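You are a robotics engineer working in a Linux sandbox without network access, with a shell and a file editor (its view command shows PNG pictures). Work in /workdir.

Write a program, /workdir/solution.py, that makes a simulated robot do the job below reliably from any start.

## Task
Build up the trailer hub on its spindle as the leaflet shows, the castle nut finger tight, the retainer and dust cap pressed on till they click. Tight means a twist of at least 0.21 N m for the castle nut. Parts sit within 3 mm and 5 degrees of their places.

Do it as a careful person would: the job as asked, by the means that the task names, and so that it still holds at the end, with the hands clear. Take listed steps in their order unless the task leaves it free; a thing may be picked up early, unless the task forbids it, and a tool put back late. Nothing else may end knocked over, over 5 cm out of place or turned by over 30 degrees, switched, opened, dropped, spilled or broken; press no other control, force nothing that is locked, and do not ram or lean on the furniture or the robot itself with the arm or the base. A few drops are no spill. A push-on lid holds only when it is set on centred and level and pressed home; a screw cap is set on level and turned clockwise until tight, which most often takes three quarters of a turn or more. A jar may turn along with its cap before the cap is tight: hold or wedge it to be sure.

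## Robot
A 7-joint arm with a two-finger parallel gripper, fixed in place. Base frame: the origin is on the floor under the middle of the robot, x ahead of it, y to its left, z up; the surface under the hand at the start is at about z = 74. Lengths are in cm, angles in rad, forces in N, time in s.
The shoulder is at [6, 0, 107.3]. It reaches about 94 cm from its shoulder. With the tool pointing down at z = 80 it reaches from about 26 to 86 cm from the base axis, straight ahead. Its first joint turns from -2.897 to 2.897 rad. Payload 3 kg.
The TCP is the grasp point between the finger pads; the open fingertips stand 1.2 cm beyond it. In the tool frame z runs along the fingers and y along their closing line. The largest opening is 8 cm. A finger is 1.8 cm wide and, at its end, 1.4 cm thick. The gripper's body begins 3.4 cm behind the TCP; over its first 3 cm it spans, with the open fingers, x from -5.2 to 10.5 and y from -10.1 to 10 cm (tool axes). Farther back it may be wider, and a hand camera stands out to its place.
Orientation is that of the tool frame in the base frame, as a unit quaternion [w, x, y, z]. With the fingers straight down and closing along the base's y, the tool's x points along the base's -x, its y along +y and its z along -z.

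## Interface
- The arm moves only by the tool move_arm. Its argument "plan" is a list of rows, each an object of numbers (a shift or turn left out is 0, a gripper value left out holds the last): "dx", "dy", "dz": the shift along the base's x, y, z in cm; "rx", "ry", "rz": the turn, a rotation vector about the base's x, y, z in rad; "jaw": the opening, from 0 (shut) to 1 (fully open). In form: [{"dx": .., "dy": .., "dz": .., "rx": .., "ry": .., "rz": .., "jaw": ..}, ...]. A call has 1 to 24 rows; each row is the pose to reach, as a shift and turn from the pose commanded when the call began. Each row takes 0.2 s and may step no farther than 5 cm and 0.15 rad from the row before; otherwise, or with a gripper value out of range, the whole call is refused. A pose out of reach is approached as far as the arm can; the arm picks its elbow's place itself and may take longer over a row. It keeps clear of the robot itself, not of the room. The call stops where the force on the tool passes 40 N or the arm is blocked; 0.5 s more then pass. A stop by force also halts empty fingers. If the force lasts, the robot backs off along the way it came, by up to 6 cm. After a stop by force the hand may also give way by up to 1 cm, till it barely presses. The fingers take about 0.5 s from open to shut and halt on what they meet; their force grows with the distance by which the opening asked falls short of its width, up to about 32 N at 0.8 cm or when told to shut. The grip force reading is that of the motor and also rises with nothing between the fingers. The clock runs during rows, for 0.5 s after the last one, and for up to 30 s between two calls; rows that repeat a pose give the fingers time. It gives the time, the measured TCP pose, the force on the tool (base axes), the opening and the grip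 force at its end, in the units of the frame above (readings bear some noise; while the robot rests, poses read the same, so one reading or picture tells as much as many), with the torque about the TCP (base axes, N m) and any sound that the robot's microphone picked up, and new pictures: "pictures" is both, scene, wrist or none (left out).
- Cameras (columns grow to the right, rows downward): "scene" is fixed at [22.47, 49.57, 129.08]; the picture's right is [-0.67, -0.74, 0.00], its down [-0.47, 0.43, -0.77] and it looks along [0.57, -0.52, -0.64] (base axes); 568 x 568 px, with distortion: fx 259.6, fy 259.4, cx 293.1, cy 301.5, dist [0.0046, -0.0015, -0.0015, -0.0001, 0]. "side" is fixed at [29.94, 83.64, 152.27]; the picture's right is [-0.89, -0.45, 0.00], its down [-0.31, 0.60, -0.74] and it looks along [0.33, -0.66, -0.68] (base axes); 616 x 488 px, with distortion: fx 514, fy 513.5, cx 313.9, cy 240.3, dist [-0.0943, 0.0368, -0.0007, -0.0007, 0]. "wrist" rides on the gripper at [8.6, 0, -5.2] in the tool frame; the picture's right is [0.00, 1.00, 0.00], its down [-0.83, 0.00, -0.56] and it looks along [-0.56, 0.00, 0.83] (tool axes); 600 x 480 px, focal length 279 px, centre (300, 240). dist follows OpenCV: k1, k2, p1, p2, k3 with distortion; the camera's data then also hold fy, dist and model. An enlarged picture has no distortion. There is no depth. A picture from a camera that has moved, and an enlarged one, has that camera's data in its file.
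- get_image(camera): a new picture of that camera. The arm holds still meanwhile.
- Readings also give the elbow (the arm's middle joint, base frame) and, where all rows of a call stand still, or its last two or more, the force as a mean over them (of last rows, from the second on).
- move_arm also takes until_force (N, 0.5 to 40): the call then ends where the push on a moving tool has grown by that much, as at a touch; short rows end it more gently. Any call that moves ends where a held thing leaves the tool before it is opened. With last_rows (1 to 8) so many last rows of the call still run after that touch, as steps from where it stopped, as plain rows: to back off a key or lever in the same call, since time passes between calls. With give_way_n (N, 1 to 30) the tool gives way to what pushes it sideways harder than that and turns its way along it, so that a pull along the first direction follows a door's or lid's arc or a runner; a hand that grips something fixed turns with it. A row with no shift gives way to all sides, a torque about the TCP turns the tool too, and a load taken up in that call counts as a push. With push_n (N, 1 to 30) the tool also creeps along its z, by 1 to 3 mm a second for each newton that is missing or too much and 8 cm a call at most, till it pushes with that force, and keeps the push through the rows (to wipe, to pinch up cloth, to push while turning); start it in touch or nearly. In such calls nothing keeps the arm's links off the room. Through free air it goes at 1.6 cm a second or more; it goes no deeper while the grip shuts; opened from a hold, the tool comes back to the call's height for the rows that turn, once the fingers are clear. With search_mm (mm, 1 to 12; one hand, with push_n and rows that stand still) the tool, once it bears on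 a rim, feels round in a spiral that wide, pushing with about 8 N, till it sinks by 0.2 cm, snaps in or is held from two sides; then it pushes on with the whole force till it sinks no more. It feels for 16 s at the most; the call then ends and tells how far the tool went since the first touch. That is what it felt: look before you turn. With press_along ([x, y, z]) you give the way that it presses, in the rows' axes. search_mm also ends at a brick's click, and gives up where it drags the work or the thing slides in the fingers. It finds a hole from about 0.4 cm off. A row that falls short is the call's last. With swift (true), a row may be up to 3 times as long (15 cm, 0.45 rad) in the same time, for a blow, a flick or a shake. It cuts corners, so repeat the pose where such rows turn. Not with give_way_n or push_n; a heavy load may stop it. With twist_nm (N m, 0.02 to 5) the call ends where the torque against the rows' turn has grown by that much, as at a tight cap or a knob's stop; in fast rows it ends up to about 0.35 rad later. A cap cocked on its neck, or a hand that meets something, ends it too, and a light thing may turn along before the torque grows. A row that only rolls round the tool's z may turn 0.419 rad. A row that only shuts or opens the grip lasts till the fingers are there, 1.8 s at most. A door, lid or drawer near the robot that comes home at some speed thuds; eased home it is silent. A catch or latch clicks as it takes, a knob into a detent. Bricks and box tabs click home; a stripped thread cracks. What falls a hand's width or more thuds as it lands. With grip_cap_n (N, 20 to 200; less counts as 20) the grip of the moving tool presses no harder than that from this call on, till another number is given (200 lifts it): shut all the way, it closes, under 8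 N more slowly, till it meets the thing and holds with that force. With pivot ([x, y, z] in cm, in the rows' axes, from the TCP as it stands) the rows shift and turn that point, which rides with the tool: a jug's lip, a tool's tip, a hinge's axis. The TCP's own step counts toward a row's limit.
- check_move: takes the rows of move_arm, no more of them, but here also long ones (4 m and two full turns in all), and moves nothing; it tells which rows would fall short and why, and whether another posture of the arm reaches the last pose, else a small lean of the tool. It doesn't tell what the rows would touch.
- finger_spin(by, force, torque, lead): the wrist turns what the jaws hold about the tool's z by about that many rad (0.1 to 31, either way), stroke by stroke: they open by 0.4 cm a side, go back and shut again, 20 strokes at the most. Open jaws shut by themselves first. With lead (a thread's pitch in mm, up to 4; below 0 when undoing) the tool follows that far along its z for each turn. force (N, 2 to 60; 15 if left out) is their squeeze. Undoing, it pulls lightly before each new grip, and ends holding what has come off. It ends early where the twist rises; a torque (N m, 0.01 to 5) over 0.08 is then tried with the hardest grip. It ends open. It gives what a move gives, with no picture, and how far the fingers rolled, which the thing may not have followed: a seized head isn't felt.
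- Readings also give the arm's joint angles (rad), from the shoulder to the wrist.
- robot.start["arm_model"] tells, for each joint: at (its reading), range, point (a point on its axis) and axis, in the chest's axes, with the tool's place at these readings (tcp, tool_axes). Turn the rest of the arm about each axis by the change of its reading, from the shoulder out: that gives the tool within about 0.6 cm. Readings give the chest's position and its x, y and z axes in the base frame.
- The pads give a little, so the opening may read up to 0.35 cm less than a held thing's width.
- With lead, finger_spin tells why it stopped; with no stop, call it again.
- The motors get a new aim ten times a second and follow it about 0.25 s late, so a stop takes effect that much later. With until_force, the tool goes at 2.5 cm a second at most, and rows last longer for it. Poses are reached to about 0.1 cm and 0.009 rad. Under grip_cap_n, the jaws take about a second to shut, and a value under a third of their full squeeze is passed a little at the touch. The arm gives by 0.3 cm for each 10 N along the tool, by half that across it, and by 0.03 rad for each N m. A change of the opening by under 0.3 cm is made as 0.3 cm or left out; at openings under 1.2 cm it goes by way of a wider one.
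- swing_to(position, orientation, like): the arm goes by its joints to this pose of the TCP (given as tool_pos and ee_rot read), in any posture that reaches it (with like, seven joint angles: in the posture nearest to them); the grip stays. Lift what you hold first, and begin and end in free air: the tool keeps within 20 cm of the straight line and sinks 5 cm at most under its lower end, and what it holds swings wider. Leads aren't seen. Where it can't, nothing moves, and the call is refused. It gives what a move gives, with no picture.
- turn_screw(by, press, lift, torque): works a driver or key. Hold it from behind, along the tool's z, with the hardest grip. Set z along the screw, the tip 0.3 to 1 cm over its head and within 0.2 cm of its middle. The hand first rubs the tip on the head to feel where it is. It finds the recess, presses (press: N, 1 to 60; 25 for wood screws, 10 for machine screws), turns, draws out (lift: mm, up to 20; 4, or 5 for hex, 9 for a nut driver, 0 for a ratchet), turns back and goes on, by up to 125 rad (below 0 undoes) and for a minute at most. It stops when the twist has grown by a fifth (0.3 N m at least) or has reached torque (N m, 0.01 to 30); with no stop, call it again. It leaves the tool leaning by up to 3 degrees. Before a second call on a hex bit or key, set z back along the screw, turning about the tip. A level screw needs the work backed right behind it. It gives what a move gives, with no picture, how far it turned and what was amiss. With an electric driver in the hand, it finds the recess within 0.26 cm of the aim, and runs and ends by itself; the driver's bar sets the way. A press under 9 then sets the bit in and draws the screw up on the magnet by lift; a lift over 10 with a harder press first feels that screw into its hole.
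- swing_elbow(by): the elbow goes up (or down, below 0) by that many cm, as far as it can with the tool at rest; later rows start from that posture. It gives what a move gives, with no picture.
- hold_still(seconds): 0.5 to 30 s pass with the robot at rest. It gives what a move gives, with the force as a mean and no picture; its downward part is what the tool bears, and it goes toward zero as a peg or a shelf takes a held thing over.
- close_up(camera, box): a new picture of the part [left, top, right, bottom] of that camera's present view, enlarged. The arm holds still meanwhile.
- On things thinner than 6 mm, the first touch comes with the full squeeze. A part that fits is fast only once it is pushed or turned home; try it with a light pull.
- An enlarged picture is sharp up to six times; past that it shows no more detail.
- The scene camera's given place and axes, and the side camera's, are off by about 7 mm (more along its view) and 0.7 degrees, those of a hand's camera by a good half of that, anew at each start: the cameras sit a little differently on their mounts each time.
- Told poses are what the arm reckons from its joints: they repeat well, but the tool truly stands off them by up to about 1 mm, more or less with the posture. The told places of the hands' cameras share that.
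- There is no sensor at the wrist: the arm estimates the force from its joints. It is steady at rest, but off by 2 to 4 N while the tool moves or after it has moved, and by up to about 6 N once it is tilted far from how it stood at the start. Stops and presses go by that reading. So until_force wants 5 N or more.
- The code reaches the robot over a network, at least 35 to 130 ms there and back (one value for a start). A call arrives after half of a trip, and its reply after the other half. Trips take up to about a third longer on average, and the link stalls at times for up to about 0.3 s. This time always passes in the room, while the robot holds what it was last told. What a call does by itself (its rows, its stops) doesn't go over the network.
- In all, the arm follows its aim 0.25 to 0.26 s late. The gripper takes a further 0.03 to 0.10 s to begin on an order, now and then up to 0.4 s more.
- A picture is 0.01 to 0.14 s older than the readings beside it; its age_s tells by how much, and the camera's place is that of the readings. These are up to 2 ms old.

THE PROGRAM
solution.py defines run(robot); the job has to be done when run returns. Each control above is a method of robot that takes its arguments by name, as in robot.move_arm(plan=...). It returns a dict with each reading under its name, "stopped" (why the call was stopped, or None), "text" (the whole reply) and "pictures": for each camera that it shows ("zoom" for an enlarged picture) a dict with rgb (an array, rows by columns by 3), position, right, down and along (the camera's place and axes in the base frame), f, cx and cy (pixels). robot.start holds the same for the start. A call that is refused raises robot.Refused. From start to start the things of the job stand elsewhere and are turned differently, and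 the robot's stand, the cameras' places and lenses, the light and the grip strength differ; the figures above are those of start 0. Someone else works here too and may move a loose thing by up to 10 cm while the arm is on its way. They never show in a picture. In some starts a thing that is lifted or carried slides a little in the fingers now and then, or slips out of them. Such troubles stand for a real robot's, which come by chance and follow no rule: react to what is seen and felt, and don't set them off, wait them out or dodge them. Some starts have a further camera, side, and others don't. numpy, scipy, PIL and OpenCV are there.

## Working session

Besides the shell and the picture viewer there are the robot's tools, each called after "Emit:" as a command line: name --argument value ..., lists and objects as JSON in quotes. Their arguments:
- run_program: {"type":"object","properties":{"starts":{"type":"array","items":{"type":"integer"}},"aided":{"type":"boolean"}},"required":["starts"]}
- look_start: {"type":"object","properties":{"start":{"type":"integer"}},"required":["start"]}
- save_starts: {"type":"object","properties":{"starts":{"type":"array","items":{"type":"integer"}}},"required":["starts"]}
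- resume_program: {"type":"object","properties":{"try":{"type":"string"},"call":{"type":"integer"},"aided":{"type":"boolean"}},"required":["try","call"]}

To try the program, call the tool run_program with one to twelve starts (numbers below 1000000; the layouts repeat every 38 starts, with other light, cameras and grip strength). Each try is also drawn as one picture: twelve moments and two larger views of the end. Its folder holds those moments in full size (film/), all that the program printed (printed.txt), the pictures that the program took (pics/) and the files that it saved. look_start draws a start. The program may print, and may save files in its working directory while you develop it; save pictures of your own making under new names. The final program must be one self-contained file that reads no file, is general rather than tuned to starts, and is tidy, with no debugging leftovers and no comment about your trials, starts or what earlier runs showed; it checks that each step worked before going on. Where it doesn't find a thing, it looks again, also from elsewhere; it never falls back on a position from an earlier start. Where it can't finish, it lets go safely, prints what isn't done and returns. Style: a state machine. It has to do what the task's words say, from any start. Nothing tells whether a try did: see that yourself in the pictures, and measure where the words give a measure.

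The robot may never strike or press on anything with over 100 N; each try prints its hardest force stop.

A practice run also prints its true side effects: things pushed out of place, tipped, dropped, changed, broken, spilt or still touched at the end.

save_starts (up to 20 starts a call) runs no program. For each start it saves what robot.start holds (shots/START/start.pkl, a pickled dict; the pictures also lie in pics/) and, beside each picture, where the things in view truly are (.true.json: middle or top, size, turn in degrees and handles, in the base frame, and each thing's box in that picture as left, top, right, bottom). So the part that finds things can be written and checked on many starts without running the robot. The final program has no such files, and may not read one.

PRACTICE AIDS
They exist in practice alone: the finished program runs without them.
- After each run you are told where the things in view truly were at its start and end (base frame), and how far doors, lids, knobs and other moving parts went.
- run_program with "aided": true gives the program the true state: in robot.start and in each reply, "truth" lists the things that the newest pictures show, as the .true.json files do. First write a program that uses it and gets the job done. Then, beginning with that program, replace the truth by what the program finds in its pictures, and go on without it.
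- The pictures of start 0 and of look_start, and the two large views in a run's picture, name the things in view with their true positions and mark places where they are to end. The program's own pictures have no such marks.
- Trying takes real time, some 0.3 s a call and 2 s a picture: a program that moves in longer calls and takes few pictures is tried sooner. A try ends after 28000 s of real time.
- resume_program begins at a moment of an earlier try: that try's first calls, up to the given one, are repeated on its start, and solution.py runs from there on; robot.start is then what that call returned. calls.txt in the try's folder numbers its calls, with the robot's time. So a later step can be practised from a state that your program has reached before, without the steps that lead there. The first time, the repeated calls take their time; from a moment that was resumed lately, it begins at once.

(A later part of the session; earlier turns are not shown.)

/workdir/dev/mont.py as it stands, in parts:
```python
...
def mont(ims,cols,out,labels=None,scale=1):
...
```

```bash
cd /workdir && cat src/a_vision.py
```

```text
"""Builds up the trailer hub on its spindle in the leaflet's order.

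The hand camera is calibrated on the spindle. Each part is then found on the bench, gripped,
measured in the fingers, fitted, and measured once more in its place. Lengths are in cm.
"""
from dataclasses import dataclass, field
from itertools import product

import cv2
import numpy as np
from scipy.spatial.transform import Rotation

UP = np.array([0.0, 0.0, 1.0])
DOWN = np.diag([-1.0, 1.0, -1.0])       # the tool's axes with the fingers straight down
FLIP = np.diag([1.0, -1.0, -1.0])


def turn(vector):
    return Rotation.from_rotvec(vector).as_matrix()


def unit(vector):
    return vector / np.maximum(np.linalg.norm(vector, axis=-1, keepdims=True), 1e-9)


def heading(angle):
    return np.array([np.cos(angle), np.sin(angle), 0.0])


def wrap(angle, period=2 * np.pi):
    return (angle + period / 2) % period - period / 2


def ramp(x, low, high):
    return np.clip((x - low) / (high - low), 0, 1)


def span(reach, step):
    count = int(np.ceil(reach / step))
    return np.arange(-count, count + 1) * step


# ---------------------------------------------------------------- shapes

def ring(radius, z, x=0.0, y=0.0, count=64):
    """Points and tangents along a level circle."""
    a = (np.arange(count) + 0.5) * 2 * np.pi / count
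    return (np.c_[x + radius * np.cos(a), y + radius * np.sin(a), np.full(count, z)],
            np.c_[-np.sin(a), np.cos(a), np.zeros(count)])


def line(start, end, count):
    start, end = np.array(start, float), np.array(end, float)
    share = (np.arange(count)[:, None] + 0.5) / count
    return start + share * (end - start), np.tile(unit(end - start), (count, 1))


def outline(corners, z, count):
    return [line([*a, z], [*b, z], count) for a, b in zip(corners, np.roll(corners, -1, 0))]


def lathe(*profile):
    """The inside test of a solid of revolution with this (radius, z) profile."""
    cell = 0.025
    grid = np.zeros((600, 300), np.uint8)
    cv2.fillPoly(grid, [np.round(np.array(profile) / cell).astype(np.int32) + [0, 4]], 1)
    grid = cv2.erode(grid, np.ones((5, 5), np.uint8)) > 0

    def inside(p):
        row = np.clip(p[..., 2] / cell + 4.5, 0, 599).astype(int)
        return grid[row, np.minimum(np.hypot(p[..., 0], p[..., 1]) / cell + 0.5, 299).astype(int)]
    return inside


class Shape:
    """Edges that show in a picture, and the solid that hides some of them."""

    def __init__(self, edges, inside, radius, height, period=0.0):
        self.points, self.tangents = (np.vstack(column) for column in zip(*edges))
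        self.inside, self.radius, self.height = inside, radius, height
        self.period = period            # of its turn about the axis; 0 for a round thing


def round_shape(rings, profile):
    radius, height = np.max(profile, axis=0)
    return Shape([ring(*r) for r in rings], lathe(*profile), radius, height)


def nut_shape():
    normals = np.array([heading(k * np.pi / 3)[:2] for k in range(6)])
    corners = np.array([1.674 * heading((k + 0.5) * np.pi / 3)[:2] for k in range(6)])
    edges = outline(corners, 0.0, 14) + outline(corners, 1.4, 8)
    edges += [line([*c, 0], [*c, 1.4], 10) for c in corners]
    for n in normals:
        t = 0.33 * np.array([-n[1], n[0]])
        edges += [line([*(1.33 * n - t), 1.8], [*(1.33 * n + t), 1.8], 5)]

    def inside(p):
        out, z = (p[..., :2] @ normals.T).max(-1), p[..., 2]
        square = (p[..., :2] ** 2).sum(-1)
        body = (out < 1.41) & (square > 1.0) & (z > 0.04) & (z < 1.36)
        return body | (out > 1.1) & (out < 1.31) & (square - out ** 2 < 0.1) & (z > 1.3) & (z < 1.76)
    return Shape(edges, inside, 1.674, 1.8, np.pi / 3)


def spindle_shape(with_plate):
    shaft = lathe((0, 3.8), (1.6, 3.8), (1.6, 4.5), (1.25, 4.7), (1.25, 11.3), (0.95, 11.7),
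                  (0.95, 12.93), (0.78, 13.11), (0, 13.11))
    edges = [ring(0.777, 13.11), ring(0.943, 12.935), ring(1.25, 11.31), ring(1.6, 4.5)]
    edges += [ring(0.5, 0.81, x, y, 20) for x, y in product((-3.6, 3.6), (-5.6, 5.6))]
    if with_plate:
        edges += outline(np.array([(5, 7), (-5, 7), (-5, -7), (5, -7)]), 0.5, 40)

    def inside(p):
        return shaft(p) | (np.abs(p[..., :2]).max(-1) < 2.5) & (p[..., 2] < 3.8)
    return Shape(edges, inside, 8.6, 13.11, np.pi)


SPINDLE, SPINDLE_AND_PLATE = spindle_shape(False), spindle_shape(True)
SEAL = round_shape([(2.29, 0.87), (1.63, 0.85), (2.29, 0.08), (1.63, 0.12)],
                   [(1.63, 0), (2.3, 0), (2.3, 0.9), (1.63, 0.9)])
NARROW_END_UP = round_shape([(1.88, 1.4), (1.76, 1.5), (1.42, 1.5), (1.27, 1.35), (2.18, 0.08)],
                            [(1.28, 0), (2.2, 0), (2.2, 0.2), (1.88, 1.4), (1.76, 1.5), (1.42, 1.5), (1.28, 1.35)])
WIDE_END_UP = round_shape([(2.19, 1.4), (2.09, 1.5), (1.42, 1.5), (1.27, 1.35), (1.88, 0.15)],
                          [(1.28, 0), (1.88, 0), (2.2, 1.3), (2.2, 1.4), (2.09, 1.5), (1.42, 1.5), (1.28, 1.35)])
HUB = round_shape([(2.85, 7.92), (2.78, 8.0), (2.48, 8.0), (2.39, 7.88), (6.19, 1.96)],
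                  [(2.4, 0), (3.0, 0), (3.0, 1.2), (6.2, 1.2), (6.2, 2.0), (2.85, 2.0), (2.85, 8.0), (2.4, 8.0)])
WASHER = round_shape([(1.89, 0.25), (1.04, 0.3), (0.97, 0.22), (1.88, 0.03)],
                     [(0.98, 0), (1.9, 0), (1.9, 0.3), (0.98, 0.3)])
NUT = nut_shape()
RETAINER = round_shape([(1.64, 0.98), (0.59, 0.98), (1.64, 0.04)],
                       [(0.6, 0), (1.65, 0), (1.65, 1.0), (0.6, 1.0)])
CAP = round_shape([(2.22, 3.3), (2.35, 3.06), (2.58, 0.95), (2.58, 0.62)],
                  [(0, 0), (2.35, 0), (2.35, 0.6), (2.6, 0.6), (2.6, 0.95), (2.35, 1.0), (2.35, 3.06),
                   (2.22, 3.3), (0, 3.3)])


@dataclass
class Pose:
    """Where a shape stands: the middle of its foot, its axes, and how well the picture agreed."""
    foot: np.ndarray
    axes: np.ndarray = field(default_factory=lambda: np.eye(3))
    match: float = 0.0

    @property
    def tilt(self):
        return np.arccos(np.clip(self.axes[2, 2], -1, 1))

    @property
    def yaw(self):
        return np.arctan2(self.axes[1, 0], self.axes[0, 0])

    def place(self, points):
        return self.foot + points @ self.axes.T

    def local(self, points):
        return (points - self.foot) @ np.linalg.inv(self.axes).T


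# ---------------------------------------------------------------- pictures

class View:
    """One picture of the hand camera. mount is the camera's shift and turn off its told place."""

    def __init__(self, picture, mount):
        self.rgb, self.f, self.mount = picture["rgb"], picture["f"], mount
        self.centre = np.array([picture["cx"], picture["cy"]]) - 0.5
        u, _, vt = np.linalg.svd(np.array([picture["right"], picture["down"], picture["along"]], float).T)
        self.told = np.array(picture["position"], float), u @ vt
        self.size = np.array(self.rgb.shape[1::-1])
        self.tone = cv2.GaussianBlur(np.sqrt(self.rgb.astype(np.float32) / 255), (0, 0), 1.1)

    def camera(self, mount=None):
        mount = self.mount if mount is None else mount
        origin, axes = self.told
        return origin + axes @ mount[:3], axes @ turn(mount[3:])

    def project(self, points, mount=None):
        origin, axes = self.camera(mount)
        p = (points - origin) @ axes
        return self.centre + self.f * p[..., :2] / np.maximum(p[..., 2:], 1e-3)

    def scale(self, point):
        """Pixels per cm at that point."""
        origin, axes = self.camera()
        return self.f / max((point - origin) @ axes[:, 2], 1.0)

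    def holds(self, pixels, border=3):
        return ((pixels > border) & (pixels < self.size - 1 - border)).all(-1)

    def visible(self, shape, pose, hiders=()):
        """Points and tangents of the shape's edges that this camera can see."""
        points = pose.place(shape.points)
        steps = np.r_[np.arange(0.1, 3, 0.08), np.arange(3, 15, 0.2)]
        rays = points[:, None] + steps[:, None] * unit(self.camera()[0] - points)[:, None]
        seen = self.holds(self.project(points))
        for inside, where in [(shape.inside, pose), *hiders]:
            seen &= ~inside(where.local(rays)).any(1)
        return shape.points[seen], shape.tangents[seen]

    def normals(self, pose, points, tangents):
        pixels = self.project(pose.place(points))
        along = unit(self.project(pose.place(points + 0.01 * tangents)) - pixels)
        return pixels, along[:, ::-1] * [1, -1]

    def edges(self, pixels, normals, reach):
        """For each pixel the offset along its normal to a nearby edge, and whether there is one."""
        offsets = span(reach + 1, 0.5)
        profile = 0
        for side in (-1.5, 0, 1.5):
            at = pixels[:, None] + side * normals[:, None, ::-1] * [1, -1] + offsets[:, None] * normals[:, None]
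            profile = profile + cv2.remap(self.tone, at.astype(np.float32), None, cv2.INTER_LINEAR,
                                          borderMode=cv2.BORDER_REPLICATE) / 3
        slope = np.linalg.norm(profile[:, 2:] - profile[:, :-2], axis=2)
        before, here, after, offsets = slope[:, :-2], slope[:, 1:-1], slope[:, 2:], offsets[2:-2]
        peaks = (here >= before) & (here >= after) & (here > 0.006)
        score = peaks * np.sqrt(here) * np.exp(-(offsets / reach) ** 2)
        best = np.arange(len(pixels)), score.argmax(1)
        bend = np.minimum(before[best] - 2 * here[best] + after[best], -1e-6)
        return offsets[best[1]] + 0.25 * (before[best] - after[best]) / bend, peaks[best]

    def edge_maps(self, blur):
        """How clearly an edge runs through each pixel, for each of 12 directions of its normal."""
        tone = cv2.GaussianBlur(self.tone, (0, 0), blur)
        gx, gy = (cv2.Sobel(tone, cv2.CV_32F, *order, scale=blur / 8) for order in ((1, 0), (0, 1)))
        xx, yy, xy = (gx * gx).sum(2), (gy * gy).sum(2), (gx * gy).sum(2)
        maps = []
        for a in np.arange(12) * np.pi / 12:
            across = np.maximum(xx * np.cos(a) ** 2 + yy * np.sin(a) ** 2 + xy * np.sin(2 * a), 0)
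            edge = np.maximum(np.sqrt(across) - 2 * np.sqrt(np.maximum(xx + yy - across, 0)), 0)
            maps.append(edge / (edge + 0.02))
        return np.array(maps, np.float32)

    def colours(self):
        """How much each pixel looks like each material, judged against the bench's own green."""
        log = np.log(cv2.GaussianBlur(self.rgb.astype(np.float32), (0, 0), 0.7) + 8)
        bench = log[..., 1] - log[..., ::2].max(-1) > 0.06
        log = log - np.median(log[bench] if bench.any() else log[0], axis=0)
        red, blue, light = log[..., 0] - log[..., 1], log[..., 2] - log[..., 1], log[..., 1]
        dark = ramp(-light, 0.45, 0.7) * ramp(-red, -0.35, -0.25)
        green = ramp(-np.hypot(red, blue), -0.13, -0.06)
        return {"green": green * (1 - dark), "dark": dark, "other": 1 - green,
                "red": ramp(red, 0.33, 0.5) * ramp(blue, -0.2, -0.1),
                "blue": ramp(blue - red, 0.3, 0.7),
                "brass": ramp(-blue, 0.3, 0.45) * ramp(red, 0.15, 0.3),
                "wood": ramp(red - blue, 0.2, 0.35) * ramp(red, 0.15, 0.3),
                "steel": ramp(red, 0.07, 0.14) * ramp(-red, -0.45, -0.35) * ramp(blue, -0.05, 0.05) * (1 - dark),
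                "paper": ramp(light, 0.05, 0.25) * (1 - green)}

    def sample(self, image, points):
        """The image's values at a grid of points in the room."""
        return cv2.remap(image.astype(np.float32), self.project(points).astype(np.float32), None, cv2.INTER_LINEAR)


def search(view, shape, pose, shifts, turns=((0, 0, 0),), hiders=(), blur=2.0):
    """Of all these shifts and turns of the pose, the one whose edges the picture shows best."""
    maps, best = view.edge_maps(blur), Pose(pose.foot, pose.axes, -1.0)
    middle = shape.height / 2 * UP
    for rotation in turns:
        axes = turn(rotation) @ pose.axes
        trial = Pose(pose.place(middle) - axes @ middle, axes)
        points, tangents = view.visible(shape, trial, hiders)
        if len(points) < 20:
            continue
        normals = view.normals(trial, points, tangents)[1]
        bins = np.round(np.arctan2(normals[:, 1], normals[:, 0]) * 12 / np.pi).astype(int) % 12
        pixels = np.clip(view.project(trial.place(points) + shifts[:, None]) + 0.5, 0, view.size - 1).astype(int)
        scores = maps[bins, pixels[..., 1], pixels[..., 0]].mean(1)
        if scores.max() > best.match:
            best = Pose(trial.foot + shifts[scores.argmax()], axes, scores.max())
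    return best


def refine(views, shape, pose, freedom, hiders=(), reaches=(6, 4, 3, 2.5, 2, 2), mount=None):
    """Fits the pose to the edges in the views. freedom has one row for each way the pose may move:
    a shift and a turn of the expected size. With mount given, that is fitted too, in place."""
    freedom, middle = np.array(freedom, float), shape.height / 2 * UP
    count = len(freedom)
    x = np.zeros(count) if mount is None else np.r_[np.zeros(count), mount / MOUNT_SPREAD]

    def pose_at(x):
        move = x[:count] @ freedom
        axes = turn(move[3:]) @ pose.axes
        return Pose(pose.place(middle) + move[:3] - axes @ middle, axes)

    def misfit(x):
        trial, trial_mount = pose_at(x), None if mount is None else x[count:] * MOUNT_SPREAD
        return np.concatenate([((view.project(trial.place(points), trial_mount) - target) * normals).sum(1)
                               for view, points, target, normals in found])

    for reach in reaches:
        found, total = [], 0
        for view in views:
            points, tangents = view.visible(shape, pose_at(x), hiders)
            total += len(points)
            if len(points):
                pixels, normals = view.normals(pose_at(x), points, tangents)
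                offsets, ok = view.edges(pixels, normals, reach)
                found.append((view, points[ok], (pixels + offsets[:, None] * normals)[ok], normals[ok]))
        if sum(len(entry[1]) for entry in found) < 15:
            return Pose(pose.foot, pose.axes)
        for _ in range(3):
            error = misfit(x)
            slopes = np.array([misfit(x + 1e-3 * step) - error for step in np.eye(len(x))]).T / 1e-3
            weighted = slopes.T * (0.5 / (1 + (error / (0.35 * reach)) ** 2))
            x = x - np.linalg.solve(weighted @ slopes + np.eye(len(x)), weighted @ error + x)
        if mount is not None:
            mount[:] = x[count:] * MOUNT_SPREAD
    result = pose_at(x)
    result.match = (np.abs(misfit(x)) < 1.2).sum() / max(total, 40)
    return result


MOUNT_SPREAD = np.array([0.4, 0.4, 0.4, 0.007, 0.007, 0.007])


def freedom(x=0.0, y=0.0, z=0.0, rx=0.0, ry=0.0, rz=0.0, axes=np.eye(3)):
    """Rows for refine: the expected shifts along and turns about the given axes."""
    rows = np.diag([x, y, z, rx, ry, rz]) @ np.kron(np.eye(2), axes.T)
    return rows[np.abs(rows).sum(1) > 0]


def lattice(*lines):
    """All sums of one vector out of each (direction, reach, step) line."""
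    points = np.zeros((1, 3))
    for direction, reach, step in lines:
        points = (points[:, None] + span(reach, step)[:, None] * np.array(direction, float)).reshape(-1, 3)
    return points


def level_grid(reach, step):
    return lattice(((1, 0, 0), reach, step), ((0, 1, 0), reach, step))


# Each look is a list of bands round a thing's axis: material, height, inner and outer radius, weight.
LOOKS = {
    "spindle": [("dark", 0.8, 2.0, 4.8, 1.0), ("green", 0.8, 9.0, 10.0, 0.3), ("dark", 0.8, 9.0, 10.0, -0.5)],
    "seal": [("red", 0.7, 1.7, 2.2, 1.0), ("red", 0.5, 0, 0.8, -0.5), ("green", 0.4, 3.2, 3.8, 0.5)],
    "bearing": [("other", 1.5, 1.45, 1.95, 1.0), ("other", 1.5, 0, 0.9, -0.6), ("red", 1.2, 1.4, 2.2, -1.0),
                ("green", 0.7, 3.2, 3.8, 0.5)],
    "hub": [("steel", 2.0, 3.0, 5.8, 1.0), ("green", 1.5, 7.2, 8.2, 0.5)],
    "washer": [("brass", 1.5, 1.1, 1.7, 1.0), ("green", 0.5, 5.5, 6.5, 0.5)],
    "nut": [("dark", 0.9, 0, 1.5, 1.0), ("green", 0.9, 2.8, 3.4, 0.5)],
    "retainer": [("blue", 0.7, 0.7, 1.55, 1.0), ("green", 0.5, 2.5, 3.1, 0.5)],
    "cap": [("steel", 3.3, 0, 1.9, 1.0), ("green", 2.5, 3.9, 4.6, 0.5)],
}
CELL = 0.25
FINGER_ROW = 335                         # the open fingers cover the wide picture below this row


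def bench_grid(view, z, reach=55.0):
    """A level grid under the camera, and which of its points show above the fingers."""
    origin, axes = view.camera()
    middle = origin + axes[:, 2] * (z - origin[2]) / axes[2, 2]
    side = span(reach, CELL)
    grid = np.stack(np.broadcast_arrays(middle[0] + side[:, None], middle[1] + side, z), -1)
    pixels = view.project(grid)
    return grid, view.holds(pixels) & (pixels[..., 1] < FINGER_ROW)


def spot_things(view, bench):
    """For each look, the places on the bench that resemble it in a wide picture, as (score, foot)."""
    colours = view.colours()
    grid, seen = bench_grid(view, bench)
    places = {}
    for name, bands in LOOKS.items():
        score = -sum(weight for *_, weight in bands[1:] if weight > 0)
        for material, z, inner, outer, weight in bands:
            radius = np.hypot(*np.meshgrid(span(outer, CELL), span(outer, CELL)))
            band = ((radius >= inner) & (radius <= outer)).astype(np.float32)
            score = score + weight * cv2.filter2D(view.sample(colours[material], grid + z * UP), -1, band / band.sum())
        score = (score * seen).astype(np.float32)
        peaks = (score > 0.3) & (score == cv2.dilate(score, np.ones((25, 25), np.uint8)))
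        places[name] = sorted(zip(score[peaks], grid[peaks]), key=lambda place: -place[0])
    return places
```

```bash
cd /workdir && cat dev/base.py dev/show.py dev/mont.py dev/t_spot.py && cat solution.py | head -120
```

```text
import numpy as np, pickle
from scipy.spatial.transform import Rotation as Rot
np.set_printoptions(precision=3,suppress=True,linewidth=150)
DOWN = np.array([[-1.,0,0],[0,1,0],[0,0,-1]])
def Rz(a): return Rot.from_rotvec([0,0,a]).as_matrix()
def Ry(a): return Rot.from_rotvec([0,a,0]).as_matrix()
def quat2R(q): return Rot.from_quat([q[1],q[2],q[3],q[0]]).as_matrix()
class Arm:
    def __init__(s, robot):
        s.robot=robot; s.log=[]; s.take(robot.start)
    def take(s,r):
        if 'tool_pos' in r:
            s.r=r
            s.p=np.array(r['tool_pos'],float); s.R=quat2R(r['ee_rot'])
        return r
    def say(s,tag):
        r=s.r
        known=('text','time','tool_pos','ee_rot','force','wrist_torque','opening','gripper_force','joint angles','elbow','chest position','chest axes','truth','pictures','stopped','arm_model',"joints allow a turn about the tool's z of")
        print(tag,'t',r['time'],'p',s.p,'z',s.R[:,2],'F',r['force'],'T',r['wrist_torque'],'op',r['opening'],'g',r['gripper_force'],'stop',r['stopped'],{k:v for k,v in r.items() if k not in known})
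    def rows(s,rows,**kw):
        return s.take(s.robot.move_arm(plan=rows,**kw))
    def go(s,p=None,R=None,jaw=None,step=4.5,hold=0,**kw):
        p=s.p if p is None else np.array(p,float); R=s.R if R is None else R
        while True:
            d=p-s.p; w=Rot.from_matrix(R@s.R.T).as_rotvec()
            n=max(1,int(np.ceil(max(np.linalg.norm(d)/step,np.linalg.norm(w)/0.14))))
            m=min(n,24-hold)
            rows=[]
            for i in list(range(1,m+1))+[m]*hold:
                row=dict(zip(('dx','dy','dz','rx','ry','rz'),map(float,np.r_[d,w]*i/n)))
                if jaw is not None: row['jaw']=jaw
                rows.append(row)
            r=s.rows(rows,**kw)
            if r['stopped'] or m==n: return r
    def dz(s,d,step=1.0,hold=0,**kw):
        n=int(np.ceil(abs(d)/step))
        return s.rows([{'dz':d*i/n} for i in list(range(1,n+1))+[n]*hold],**kw)
    def jaw(s,cm,**kw): return s.rows([{'jaw':cm/8}],**kw)
    def shot(s,tag,box=None,cam='wrist'):
        r=s.robot.get_image(camera=cam) if box is None else s.robot.close_up(camera=cam,box=[int(b) for b in box])
        pic=list(r['pictures'].values())[0]
        s.log.append(dict(tag=tag,pic=pic,p=s.p.copy(),R=s.R.copy(),truth=r.get('truth'),opening=s.r['opening']))
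        s.save()
        return pic
    def save(s): pickle.dump(s.log,open('log.pkl','wb'))
    def truth(s):
        for t in s.log[-1]['truth'] or []: print('   ',t['name'],t['centre'],t['yaw'],t['tilt'],t['foot_top_z'])
def proj(pic,X):
    d=np.asarray(X,float)-pic['position']
    z=d@pic['along']
    return np.stack([pic['cx']+pic['f']*(d@pic['right'])/z, pic['cy']+pic['f']*(d@pic['down'])/z],-1)
HAND=[175,280,425,480]
SIDE=[215,210,335,306]
S=np.array([68.05,25.04])
def pick(a,xy,z,yaw,w,cap=200):
    R=Rz(yaw)@DOWN
    a.go([*a.p[:2],max(a.p[2],97)]); a.go([*xy,97],R,jaw=w/8); a.go([*xy,z+3],R); a.go([*xy,z],R,step=1,hold=1); a.say('down')
    a.jaw(0,grip_cap_n=cap); a.say('shut'); a.dz(3); a.go([*xy,97],R); a.say('lift')
def over(a,z,yaw=0.38):
    R=Rz(yaw)@DOWN
    a.go([*S,97],R); a.go([*S,z],R,hold=2); a.go([*S,z],R,hold=2); a.say('over')
import sys,glob; sys.path.insert(0,'/workdir/dev')
from mont import *
d=sorted(glob.glob('/workdir/runs/*'))[-1] if len(sys.argv)<2 or sys.argv[1]=='-' else glob.glob('/workdir/runs/'+sys.argv[1]+'*')[0]
L=pickle.load(open(d+'/log.pkl','rb'))
if len(sys.argv)>2: L=[L[i] for i in eval(sys.argv[2])]
print(d,len(L))
mont([l['pic']['rgb'][::-1,::-1] if l['pic']['rgb'].shape[:2]==(480,600) else l['pic']['rgb'] for l in L],4,'/tmp/m1.png',[l['tag'] for l in L],scale=0.65)
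import pickle,sys,numpy as np
from PIL import Image, ImageDraw
def mont(ims,cols,out,labels=None,scale=1):
    h=max(i.shape[0] for i in ims); w=max(i.shape[1] for i in ims)
    rows=(len(ims)+cols-1)//cols
    M=Image.new('RGB',(cols*w,rows*h))
    d=ImageDraw.Draw(M)
    for k,i in enumerate(ims):
        M.paste(Image.fromarray(np.ascontiguousarray(i)),((k%cols)*w,(k//cols)*h))
        if labels: d.text(((k%cols)*w+4,(k//cols)*h+4),str(labels[k]),fill=(255,255,0))
    if scale!=1: M=M.resize((int(M.width*scale),int(M.height*scale)),Image.LANCZOS)
    M.save(out)
import sys,json,pickle,time; sys.path.insert(0,'src')
from a_vision import *
np.set_printoptions(precision=2,suppress=True,linewidth=170)
N={'grease seal':'seal','taper bearing':'bearing','wheel hub':'hub','spindle washer':'washer','castle nut':'nut','nut retainer':'retainer','dust cap':'cap'}
for s in range(20):
    st=pickle.load(open(f'shots/{s}/start.pkl','rb')); v=View(st['pictures']['wrist'],np.zeros(6))
    T={}
    for c in st['pictures']:
        for t in json.load(open(f'shots/{s}/pics/000_{c}.true.json'))['things']:
            if t['name'] in N: T[tuple(t['centre'])]=N[t['name']]
    t0=time.time(); P=spot_things(v,74.0)
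    o=[]
    for n,pl in P.items():
        for sc,f in pl:
            d,c=min((np.hypot(*(f[:2]-c[:2])),c) for c in T)
            o.append(f"{n[:4]}:{sc:.2f}"+(f"({d:.1f})" if d<2.5 and T[c]==n else f"[!{T[c][:4] if d<4 else f[:2].round(0)}]"))
    miss=[T[c] for c in T if not any(np.hypot(*(f[:2]-c[:2]))<2.5 for sc,f in P[T[c]]) and v.project(np.array(c))[1]<325]
    print(s,' '.join(o),'MISS',miss)
    sp=search(v,SPINDLE_AND_PLATE,Pose(P['spindle'][0][1]),level_grid(2.5,0.25),[(0,0,a) for a in np.arange(0,np.pi,0.06)],blur=1.2)
    sp=refine([v],SPINDLE_AND_PLATE,sp,freedom(1,1,1,0,0,0.1),reaches=(3,2,2))
    print('    spindle',sp.foot,round(wrap(sp.yaw,np.pi),2),round(sp.match,2),'r',np.hypot(sp.foot[0]-6,sp.foot[1]).round(1),'near',sorted((round(float(np.hypot(*(sp.foot[:2]-c[:2]))),1),T[c]) for c in T)[:3],round(time.time()-t0,1))
import numpy as np, pickle
from scipy.spatial.transform import Rotation as Rot
np.set_printoptions(precision=3,suppress=True,linewidth=150)
DOWN = np.array([[-1.,0,0],[0,1,0],[0,0,-1]])
def Rz(a): return Rot.from_rotvec([0,0,a]).as_matrix()
def Ry(a): return Rot.from_rotvec([0,a,0]).as_matrix()
def quat2R(q): return Rot.from_quat([q[1],q[2],q[3],q[0]]).as_matrix()
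class Arm:
    def __init__(s, robot):
        s.robot=robot; s.log=[]; s.take(robot.start)
    def take(s,r):
        if 'tool_pos' in r:
            s.r=r
            s.p=np.array(r['tool_pos'],float); s.R=quat2R(r['ee_rot'])
        return r
    def say(s,tag):
        r=s.r
        known=('text','time','tool_pos','ee_rot','force','wrist_torque','opening','gripper_force','joint angles','elbow','chest position','chest axes','truth','pictures','stopped','arm_model',"joints allow a turn about the tool's z of")
        print(tag,'t',r['time'],'p',s.p,'z',s.R[:,2],'F',r['force'],'T',r['wrist_torque'],'op',r['opening'],'g',r['gripper_force'],'stop',r['stopped'],{k:v for k,v in r.items() if k not in known})
    def rows(s,rows,**kw):
        return s.take(s.robot.move_arm(plan=rows,**kw))
    def go(s,p=None,R=None,jaw=None,step=4.5,hold=0,**kw):
        p=s.p if p is None else np.array(p,float); R=s.R if R is None else R
        while True:
            d=p-s.p; w=Rot.from_matrix(R@s.R.T).as_rotvec()
            n=max(1,int(np.ceil(max(np.linalg.norm(d)/step,np.linalg.norm(w)/0.14))))
            m=min(n,24-hold)
            rows=[]
            for i in list(range(1,m+1))+[m]*hold:
                row=dict(zip(('dx','dy','dz','rx','ry','rz'),map(float,np.r_[d,w]*i/n)))
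                if jaw is not None: row['jaw']=jaw
                rows.append(row)
            r=s.rows(rows,**kw)
            if r['stopped'] or m==n: return r
    def dz(s,d,step=1.0,hold=0,**kw):
        n=int(np.ceil(abs(d)/step))
        return s.rows([{'dz':d*i/n} for i in list(range(1,n+1))+[n]*hold],**kw)
    def jaw(s,cm,**kw): return s.rows([{'jaw':cm/8}],**kw)
    def shot(s,tag,box=None,cam='wrist'):
        r=s.robot.get_image(camera=cam) if box is None else s.robot.close_up(camera=cam,box=[int(b) for b in box])
        pic=list(r['pictures'].values())[0]
        s.log.append(dict(tag=tag,pic=pic,p=s.p.copy(),R=s.R.copy(),truth=r.get('truth'),opening=s.r['opening']))
        s.save()
        return pic
    def save(s): pickle.dump(s.log,open('log.pkl','wb'))
    def truth(s):
        for t in s.log[-1]['truth'] or []: print('   ',t['name'],t['centre'],t['yaw'],t['tilt'],t['foot_top_z'])
def proj(pic,X):
    d=np.asarray(X,float)-pic['position']
    z=d@pic['along']
    return np.stack([pic['cx']+pic['f']*(d@pic['right'])/z, pic['cy']+pic['f']*(d@pic['down'])/z],-1)
HAND=[175,280,425,480]
SIDE=[215,210,335,306]
S=np.array([68.05,25.04])
def pick(a,xy,z,yaw,w,cap=200):
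    R=Rz(yaw)@DOWN
    a.go([*a.p[:2],max(a.p[2],97)]); a.go([*xy,97],R,jaw=w/8); a.go([*xy,z+3],R); a.go([*xy,z],R,step=1,hold=1); a.say('down')
    a.jaw(0,grip_cap_n=cap); a.say('shut'); a.dz(3); a.go([*xy,97],R); a.say('lift')
def over(a,z,yaw=0.38):
    R=Rz(yaw)@DOWN
    a.go([*S,97],R); a.go([*S,z],R,hold=2); a.go([*S,z],R,hold=2); a.say('over')
def tr(a,n): print([t for t in a.log[-1]['truth'] if n in t['name']])
def run(robot):
    global S
    a=Arm(robot); a.take(robot.hold_still(seconds=0.5))
    S=S-[0.23,0.07]
    over(a,92)
    a.dz(-4.5,step=0.2,until_force=6); a.say('lowered'); a.shot('low',HAND); tr(a,'cap')
    for f in (8,14,20,26,30):
        a.rows([{}]*8,push_n=f,give_way_n=3); a.say('push%d'%f)
    a.shot('pushed',HAND); tr(a,'cap')
    a.jaw(7); a.say('open'); a.go([*S,95]); a.shot('after',[225,190,375,310]); tr(a,'cap')
```

View /workdir/start0/pics/000_side.png

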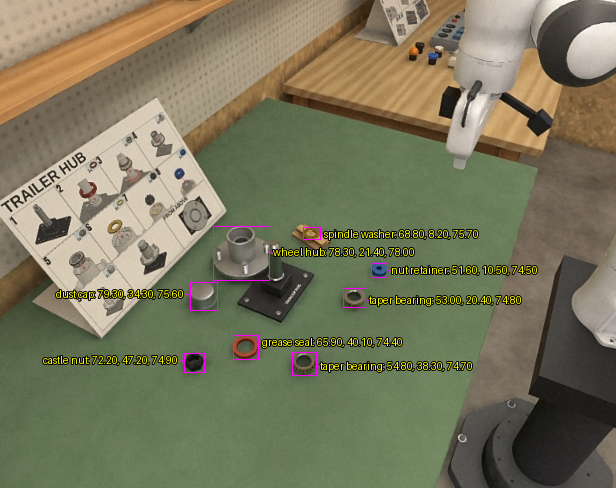

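View /workdir/start0/pics/000_wrist.png

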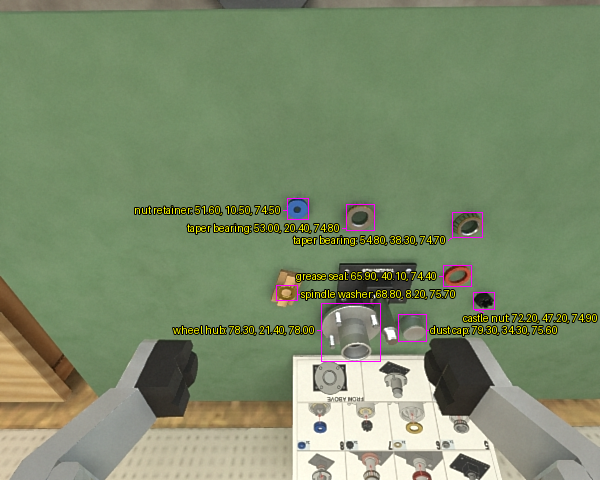

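```bash
cd /workdir && python -c "
import sys,pickle; sys.path.insert(0,'dev')
from mont import *
ims=[pickle.load(open(f'shots/{s}/start.pkl','rb'))['pictures']['wrist']['rgb'][::-1,::-1] for s in range(12)]
mont(ims,4,'/tmp/m1.png',list(range(12)),scale=0.7)
"; cat shots/0/pics/000_wrist.true.json | head -c 1500
```

```text
{"time_s": 0.0, "things": [{"name": "grease seal", "centre": [65.9, 40.1, 74.4], "size": [4.6, 4.6, 0.9], "yaw": -76.0, "tilt": 0, "foot_top_z": [74.0, 74.9], "box": [443, 265, 471, 286]}, {"name": "taper bearing", "centre": [54.8, 38.3, 74.7], "size": [4.4, 4.4, 1.5], "yaw": -135.0, "tilt": 0, "foot_top_z": [74.0, 75.5], "box": [452, 212, 482, 237]}, {"name": "wheel hub", "centre": [78.3, 21.4, 78.0], "size": [12.4, 12.4, 8.0], "yaw": 174.0, "tilt": 0, "foot_top_z": [74.0, 82.0], "box": [321, 303, 380, 361]}, {"name": "taper bearing", "centre": [53.0, 20.4, 74.8], "size": [4.4, 4.4, 1.5], "yaw": 64.0, "tilt": 180, "foot_top_z": [74.0, 75.5], "box": [346, 204, 374, 230]}, {"name": "spindle washer", "centre": [68.8, 8.2, 75.7], "size": [3.8, 3.8, 0.3], "yaw": 73.0, "tilt": 0, "foot_top_z": [75.6, 75.9], "box": [276, 285, 297, 300]}, {"name": "castle nut", "centre": [72.2, 47.2, 74.9], "size": [2.9, 3.3, 1.8], "yaw": 79.0, "tilt": 0, "foot_top_z": [74.0, 75.8], "box": [473, 292, 494, 309]}, {"name": "nut retainer", "centre": [51.6, 10.5, 74.5], "size": [3.3, 3.3, 1.0], "yaw": 12.0, "tilt": 0, "foot_top_z": [74.0, 75.0], "box": [287, 198, 308, 219]}, {"name": "dust cap", "centre": [79.3, 34.3, 75.6], "size": [5.2, 5.2, 3.3], "yaw": 13.0, "tilt": 0, "foot_top_z": [74.0, 77.3], "box": [398, 314, 426, 341]}]}
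```

View /tmp/m1.png

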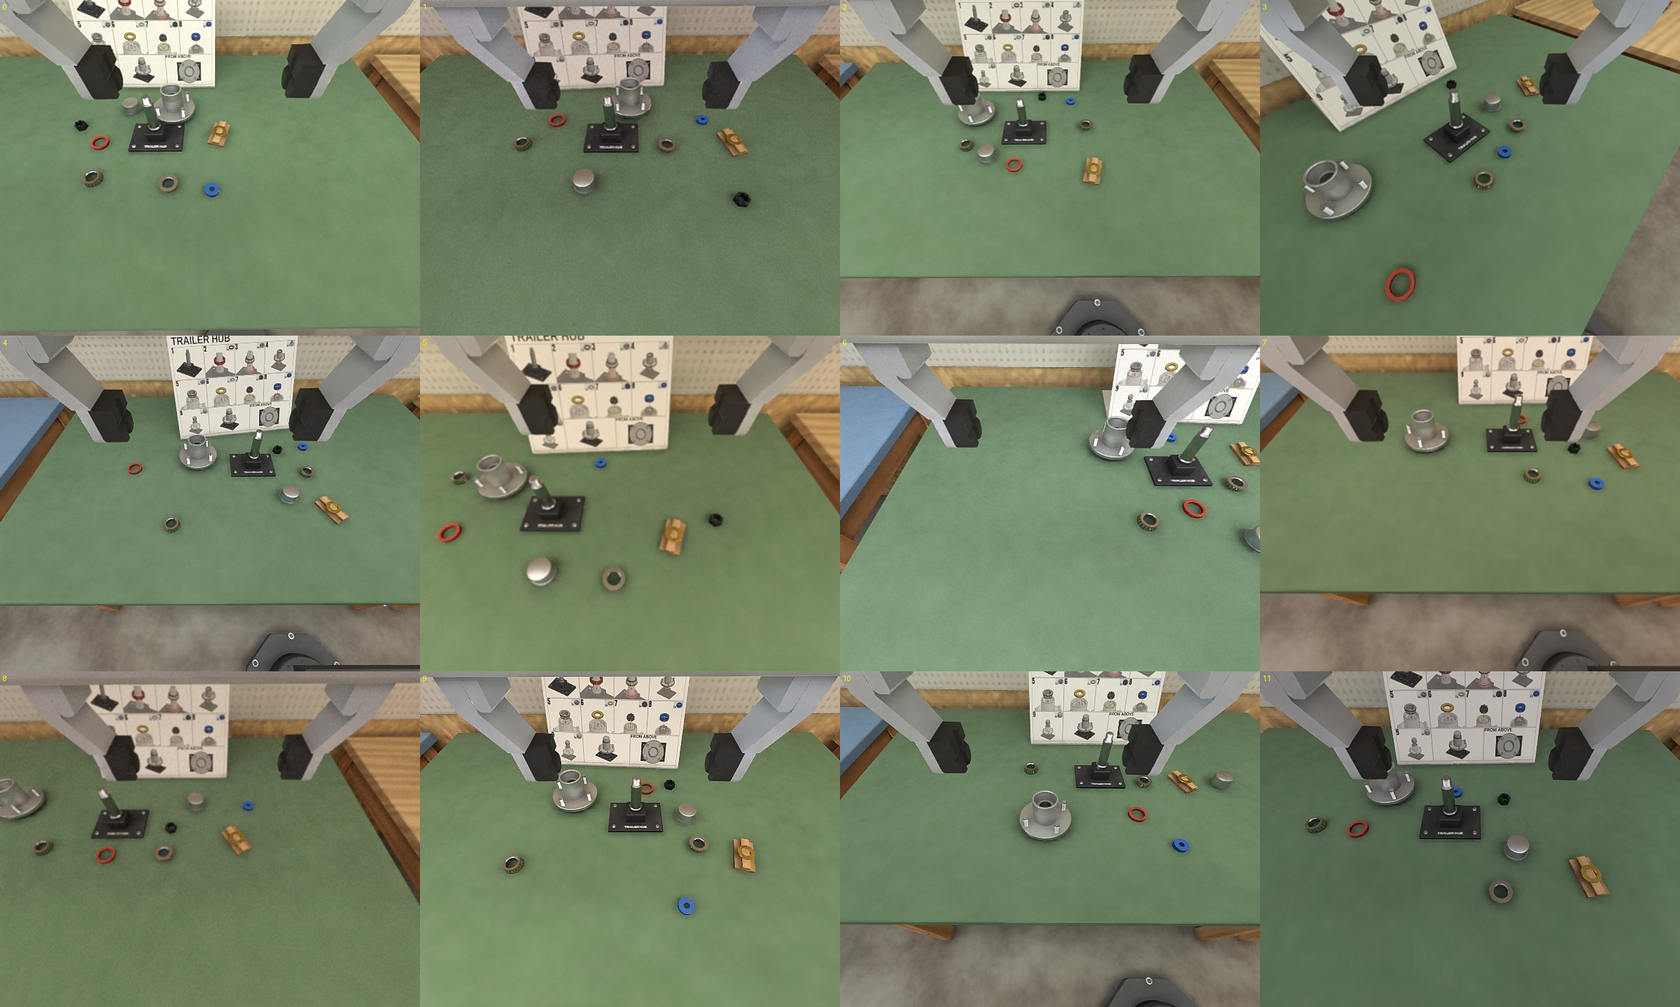

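```bash
cd /workdir && python -c "
import pickle,json,numpy as np
st=pickle.load(open('shots/0/start.pkl','rb'))
print([k for k in st]); print(st['arm_model']); print({k:v for k,v in st['pictures']['wrist'].items() if k!='rgb'})
for s in range(20):
    st=pickle.load(open(f'shots/{s}/start.pkl','rb')); print(s,st['tool_pos'],st['ee_rot'],st['chest position'],list(st['pictures']))
" | cut -c1-1800
```

```text
['stopped', 'text', 'time', 'tool_pos', 'ee_rot', 'force', 'wrist_torque', 'opening', 'gripper_force', 'joint angles', 'elbow', 'chest position', 'chest axes', 'pictures', 'arm_model']
{'at': [0.32044, -0.63076, 0.00698, 2.61154, 0.00454, 1.16012, 0.32393], 'range': [[-2.86234, 2.86234], [-1.72788, 1.72788], [-2.86234, 2.86234], [0.10472, 3.03687], [-2.86234, 2.86234], [-0.57596, 3.12414], [-3.64774, 2.07694]], 'point': [[6.0, 0.0, 0.0], [6.0, 0.0, 0.0], [-11.69, -5.87, 25.52], [-5.38, -3.72, 30.39], [31.11, 8.59, 22.65], [31.11, 8.59, 22.65], [39.46, 11.39, 11.95]], 'axis': [[0.0, 0.0, 1.0], [-0.315, 0.9491, 0.0], [-0.5597, -0.1858, 0.8076], [-0.3203, 0.9473, -0.0041], [0.8693, 0.2922, -0.3986], [-0.3186, 0.9479, 0.0001], [0.0007, 0.0003, -1.0]], 'slides': [False, False, False, False, False, False, False], 'tcp': [39.46, 11.4, 1.95], 'tool_axes': [[-1.0, -0.0002, -0.0007], [-0.0002, 1.0, 0.0003], [0.0007, 0.0003, -1.0]]}
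{'position': array([ 30.86,  11.38, 114.37]), 'right': array([3.e-04, 1.e+00, 9.e-04]), 'down': array([ 8.266e-01, -8.000e-04,  5.629e-01]), 'along': array([ 5.629e-01,  5.000e-04, -8.266e-01]), 'f': 279.0, 'cx': 300.0, 'cy': 240.0, 'age_s': 0.042}
0 [39.47, 11.4, 109.25] [0.0, 0.0, 1.0, 0.0] [-0.01, 0.01, 107.29] ['scene', 'wrist', 'side']
1 [36.08, 15.12, 107.1] [0.001, 0.0, 1.0, 0.0] [0.0, -0.01, 107.3] ['scene', 'wrist', 'side']
2 [32.14, 21.55, 115.08] [0.0, -0.001, 1.0, 0.0] [0.0, -0.01, 107.32] ['scene', 'wrist', 'side']
3 [32.79, 41.53, 105.77] [0.0, 0.001, 1.0, 0.0] [-0.01, 0.01, 107.29] ['scene', 'wrist', 'side']
4 [29.54, 38.5, 115.5] [0.0, 0.0, 1.0, 0.0] [-0.01, -0.01, 107.3] ['scene', 'wrist', 'side']
5 [46.53, 1.06, 110.69] [0.0, 0.0, 1.0, 0.0] [-0.01, 0.01, 107.31] ['scene', 'wrist', 'side']
6 [36.21, 32.25, 105.39] [0.0, 0.0, 1.0, 0.0] [-0.0, -0.01, 107.31] ['scene', 'wrist', 'side']
7 [29.11, 41.9, 106.27] [0.0, 0.0, 1.0, 0.0] [-0.0, -0.01, 107.3] ['scene', 'wrist', 'side']
8 [37.75, -14.83, 111.82] [0.0, -0.001, 1.0, 0.0] [0.01, 0.01, 107.31] ['scene', 'wrist', 'side']
9 [37.24, 31.09, 108.76] [0.0, -0.001, 1.0, 0.0] [-0.01, 0.02, 107.3] ['scene', 'wrist', 'side']
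10 [33.25, 45.04, 106.88] [0.0, 0.0, 1.0, 0.0] [0.01, 0.01, 107.3] ['scene', 'wrist', 'side']
11 [41.26, 25.51, 105.89] [0.0, 0.0, 1.0, 0.0] [-0.0, 0.0, 107.32] ['scene', 'wrist', 'side']
12 [42.71, 12.04, 114.41] [0.001, 0.0, 1.0, 0.001] [-0.01, -0.02, 107.3] ['scene', 'wrist', 'side']
13 [33.55, -18.11, 112.31] [-0.001, -0.001, 1.0, 0.0] [-0.01, -0.0, 107.31] ['scene', 'wrist', 'side']
14 [40.15, 7.2, 109.06] [0.0, 0.0, 1.0, 0.0] [-0.02, 0.01, 107.29] ['scene', 'wrist', 'side']
15 [53.59, -1.51, 111.33] [0.0, -0.001, 1.0, 0.0] [0.01, -0.01, 107.3] ['scene', 'wrist', 'side']
16 [39.74, 8.34, 110.84] [0.0, 0.0, 1.0, 0.001] [0.01, 0.0, 107.32] ['scene', 'wrist', 'side']
17 [52.31, -10.16, 108.68] [0.0, 0.0, 1.0, 0.0] [-0.0, 0.0, 107.3] ['scene', 'wrist', 'side']
18 [39.76, -10.58, 108.38] [0.001, 0.001, 1.0, 0.0] [0.0, -0.01, 107.29] ['scene', 'wrist', 'side']
19 [33.56, 20.55, 113.36] [0.0, 0.0, 1.0, 0.0] [-0.01, 0.0, 107.31] ['scene', 'wrist', 'side']
```

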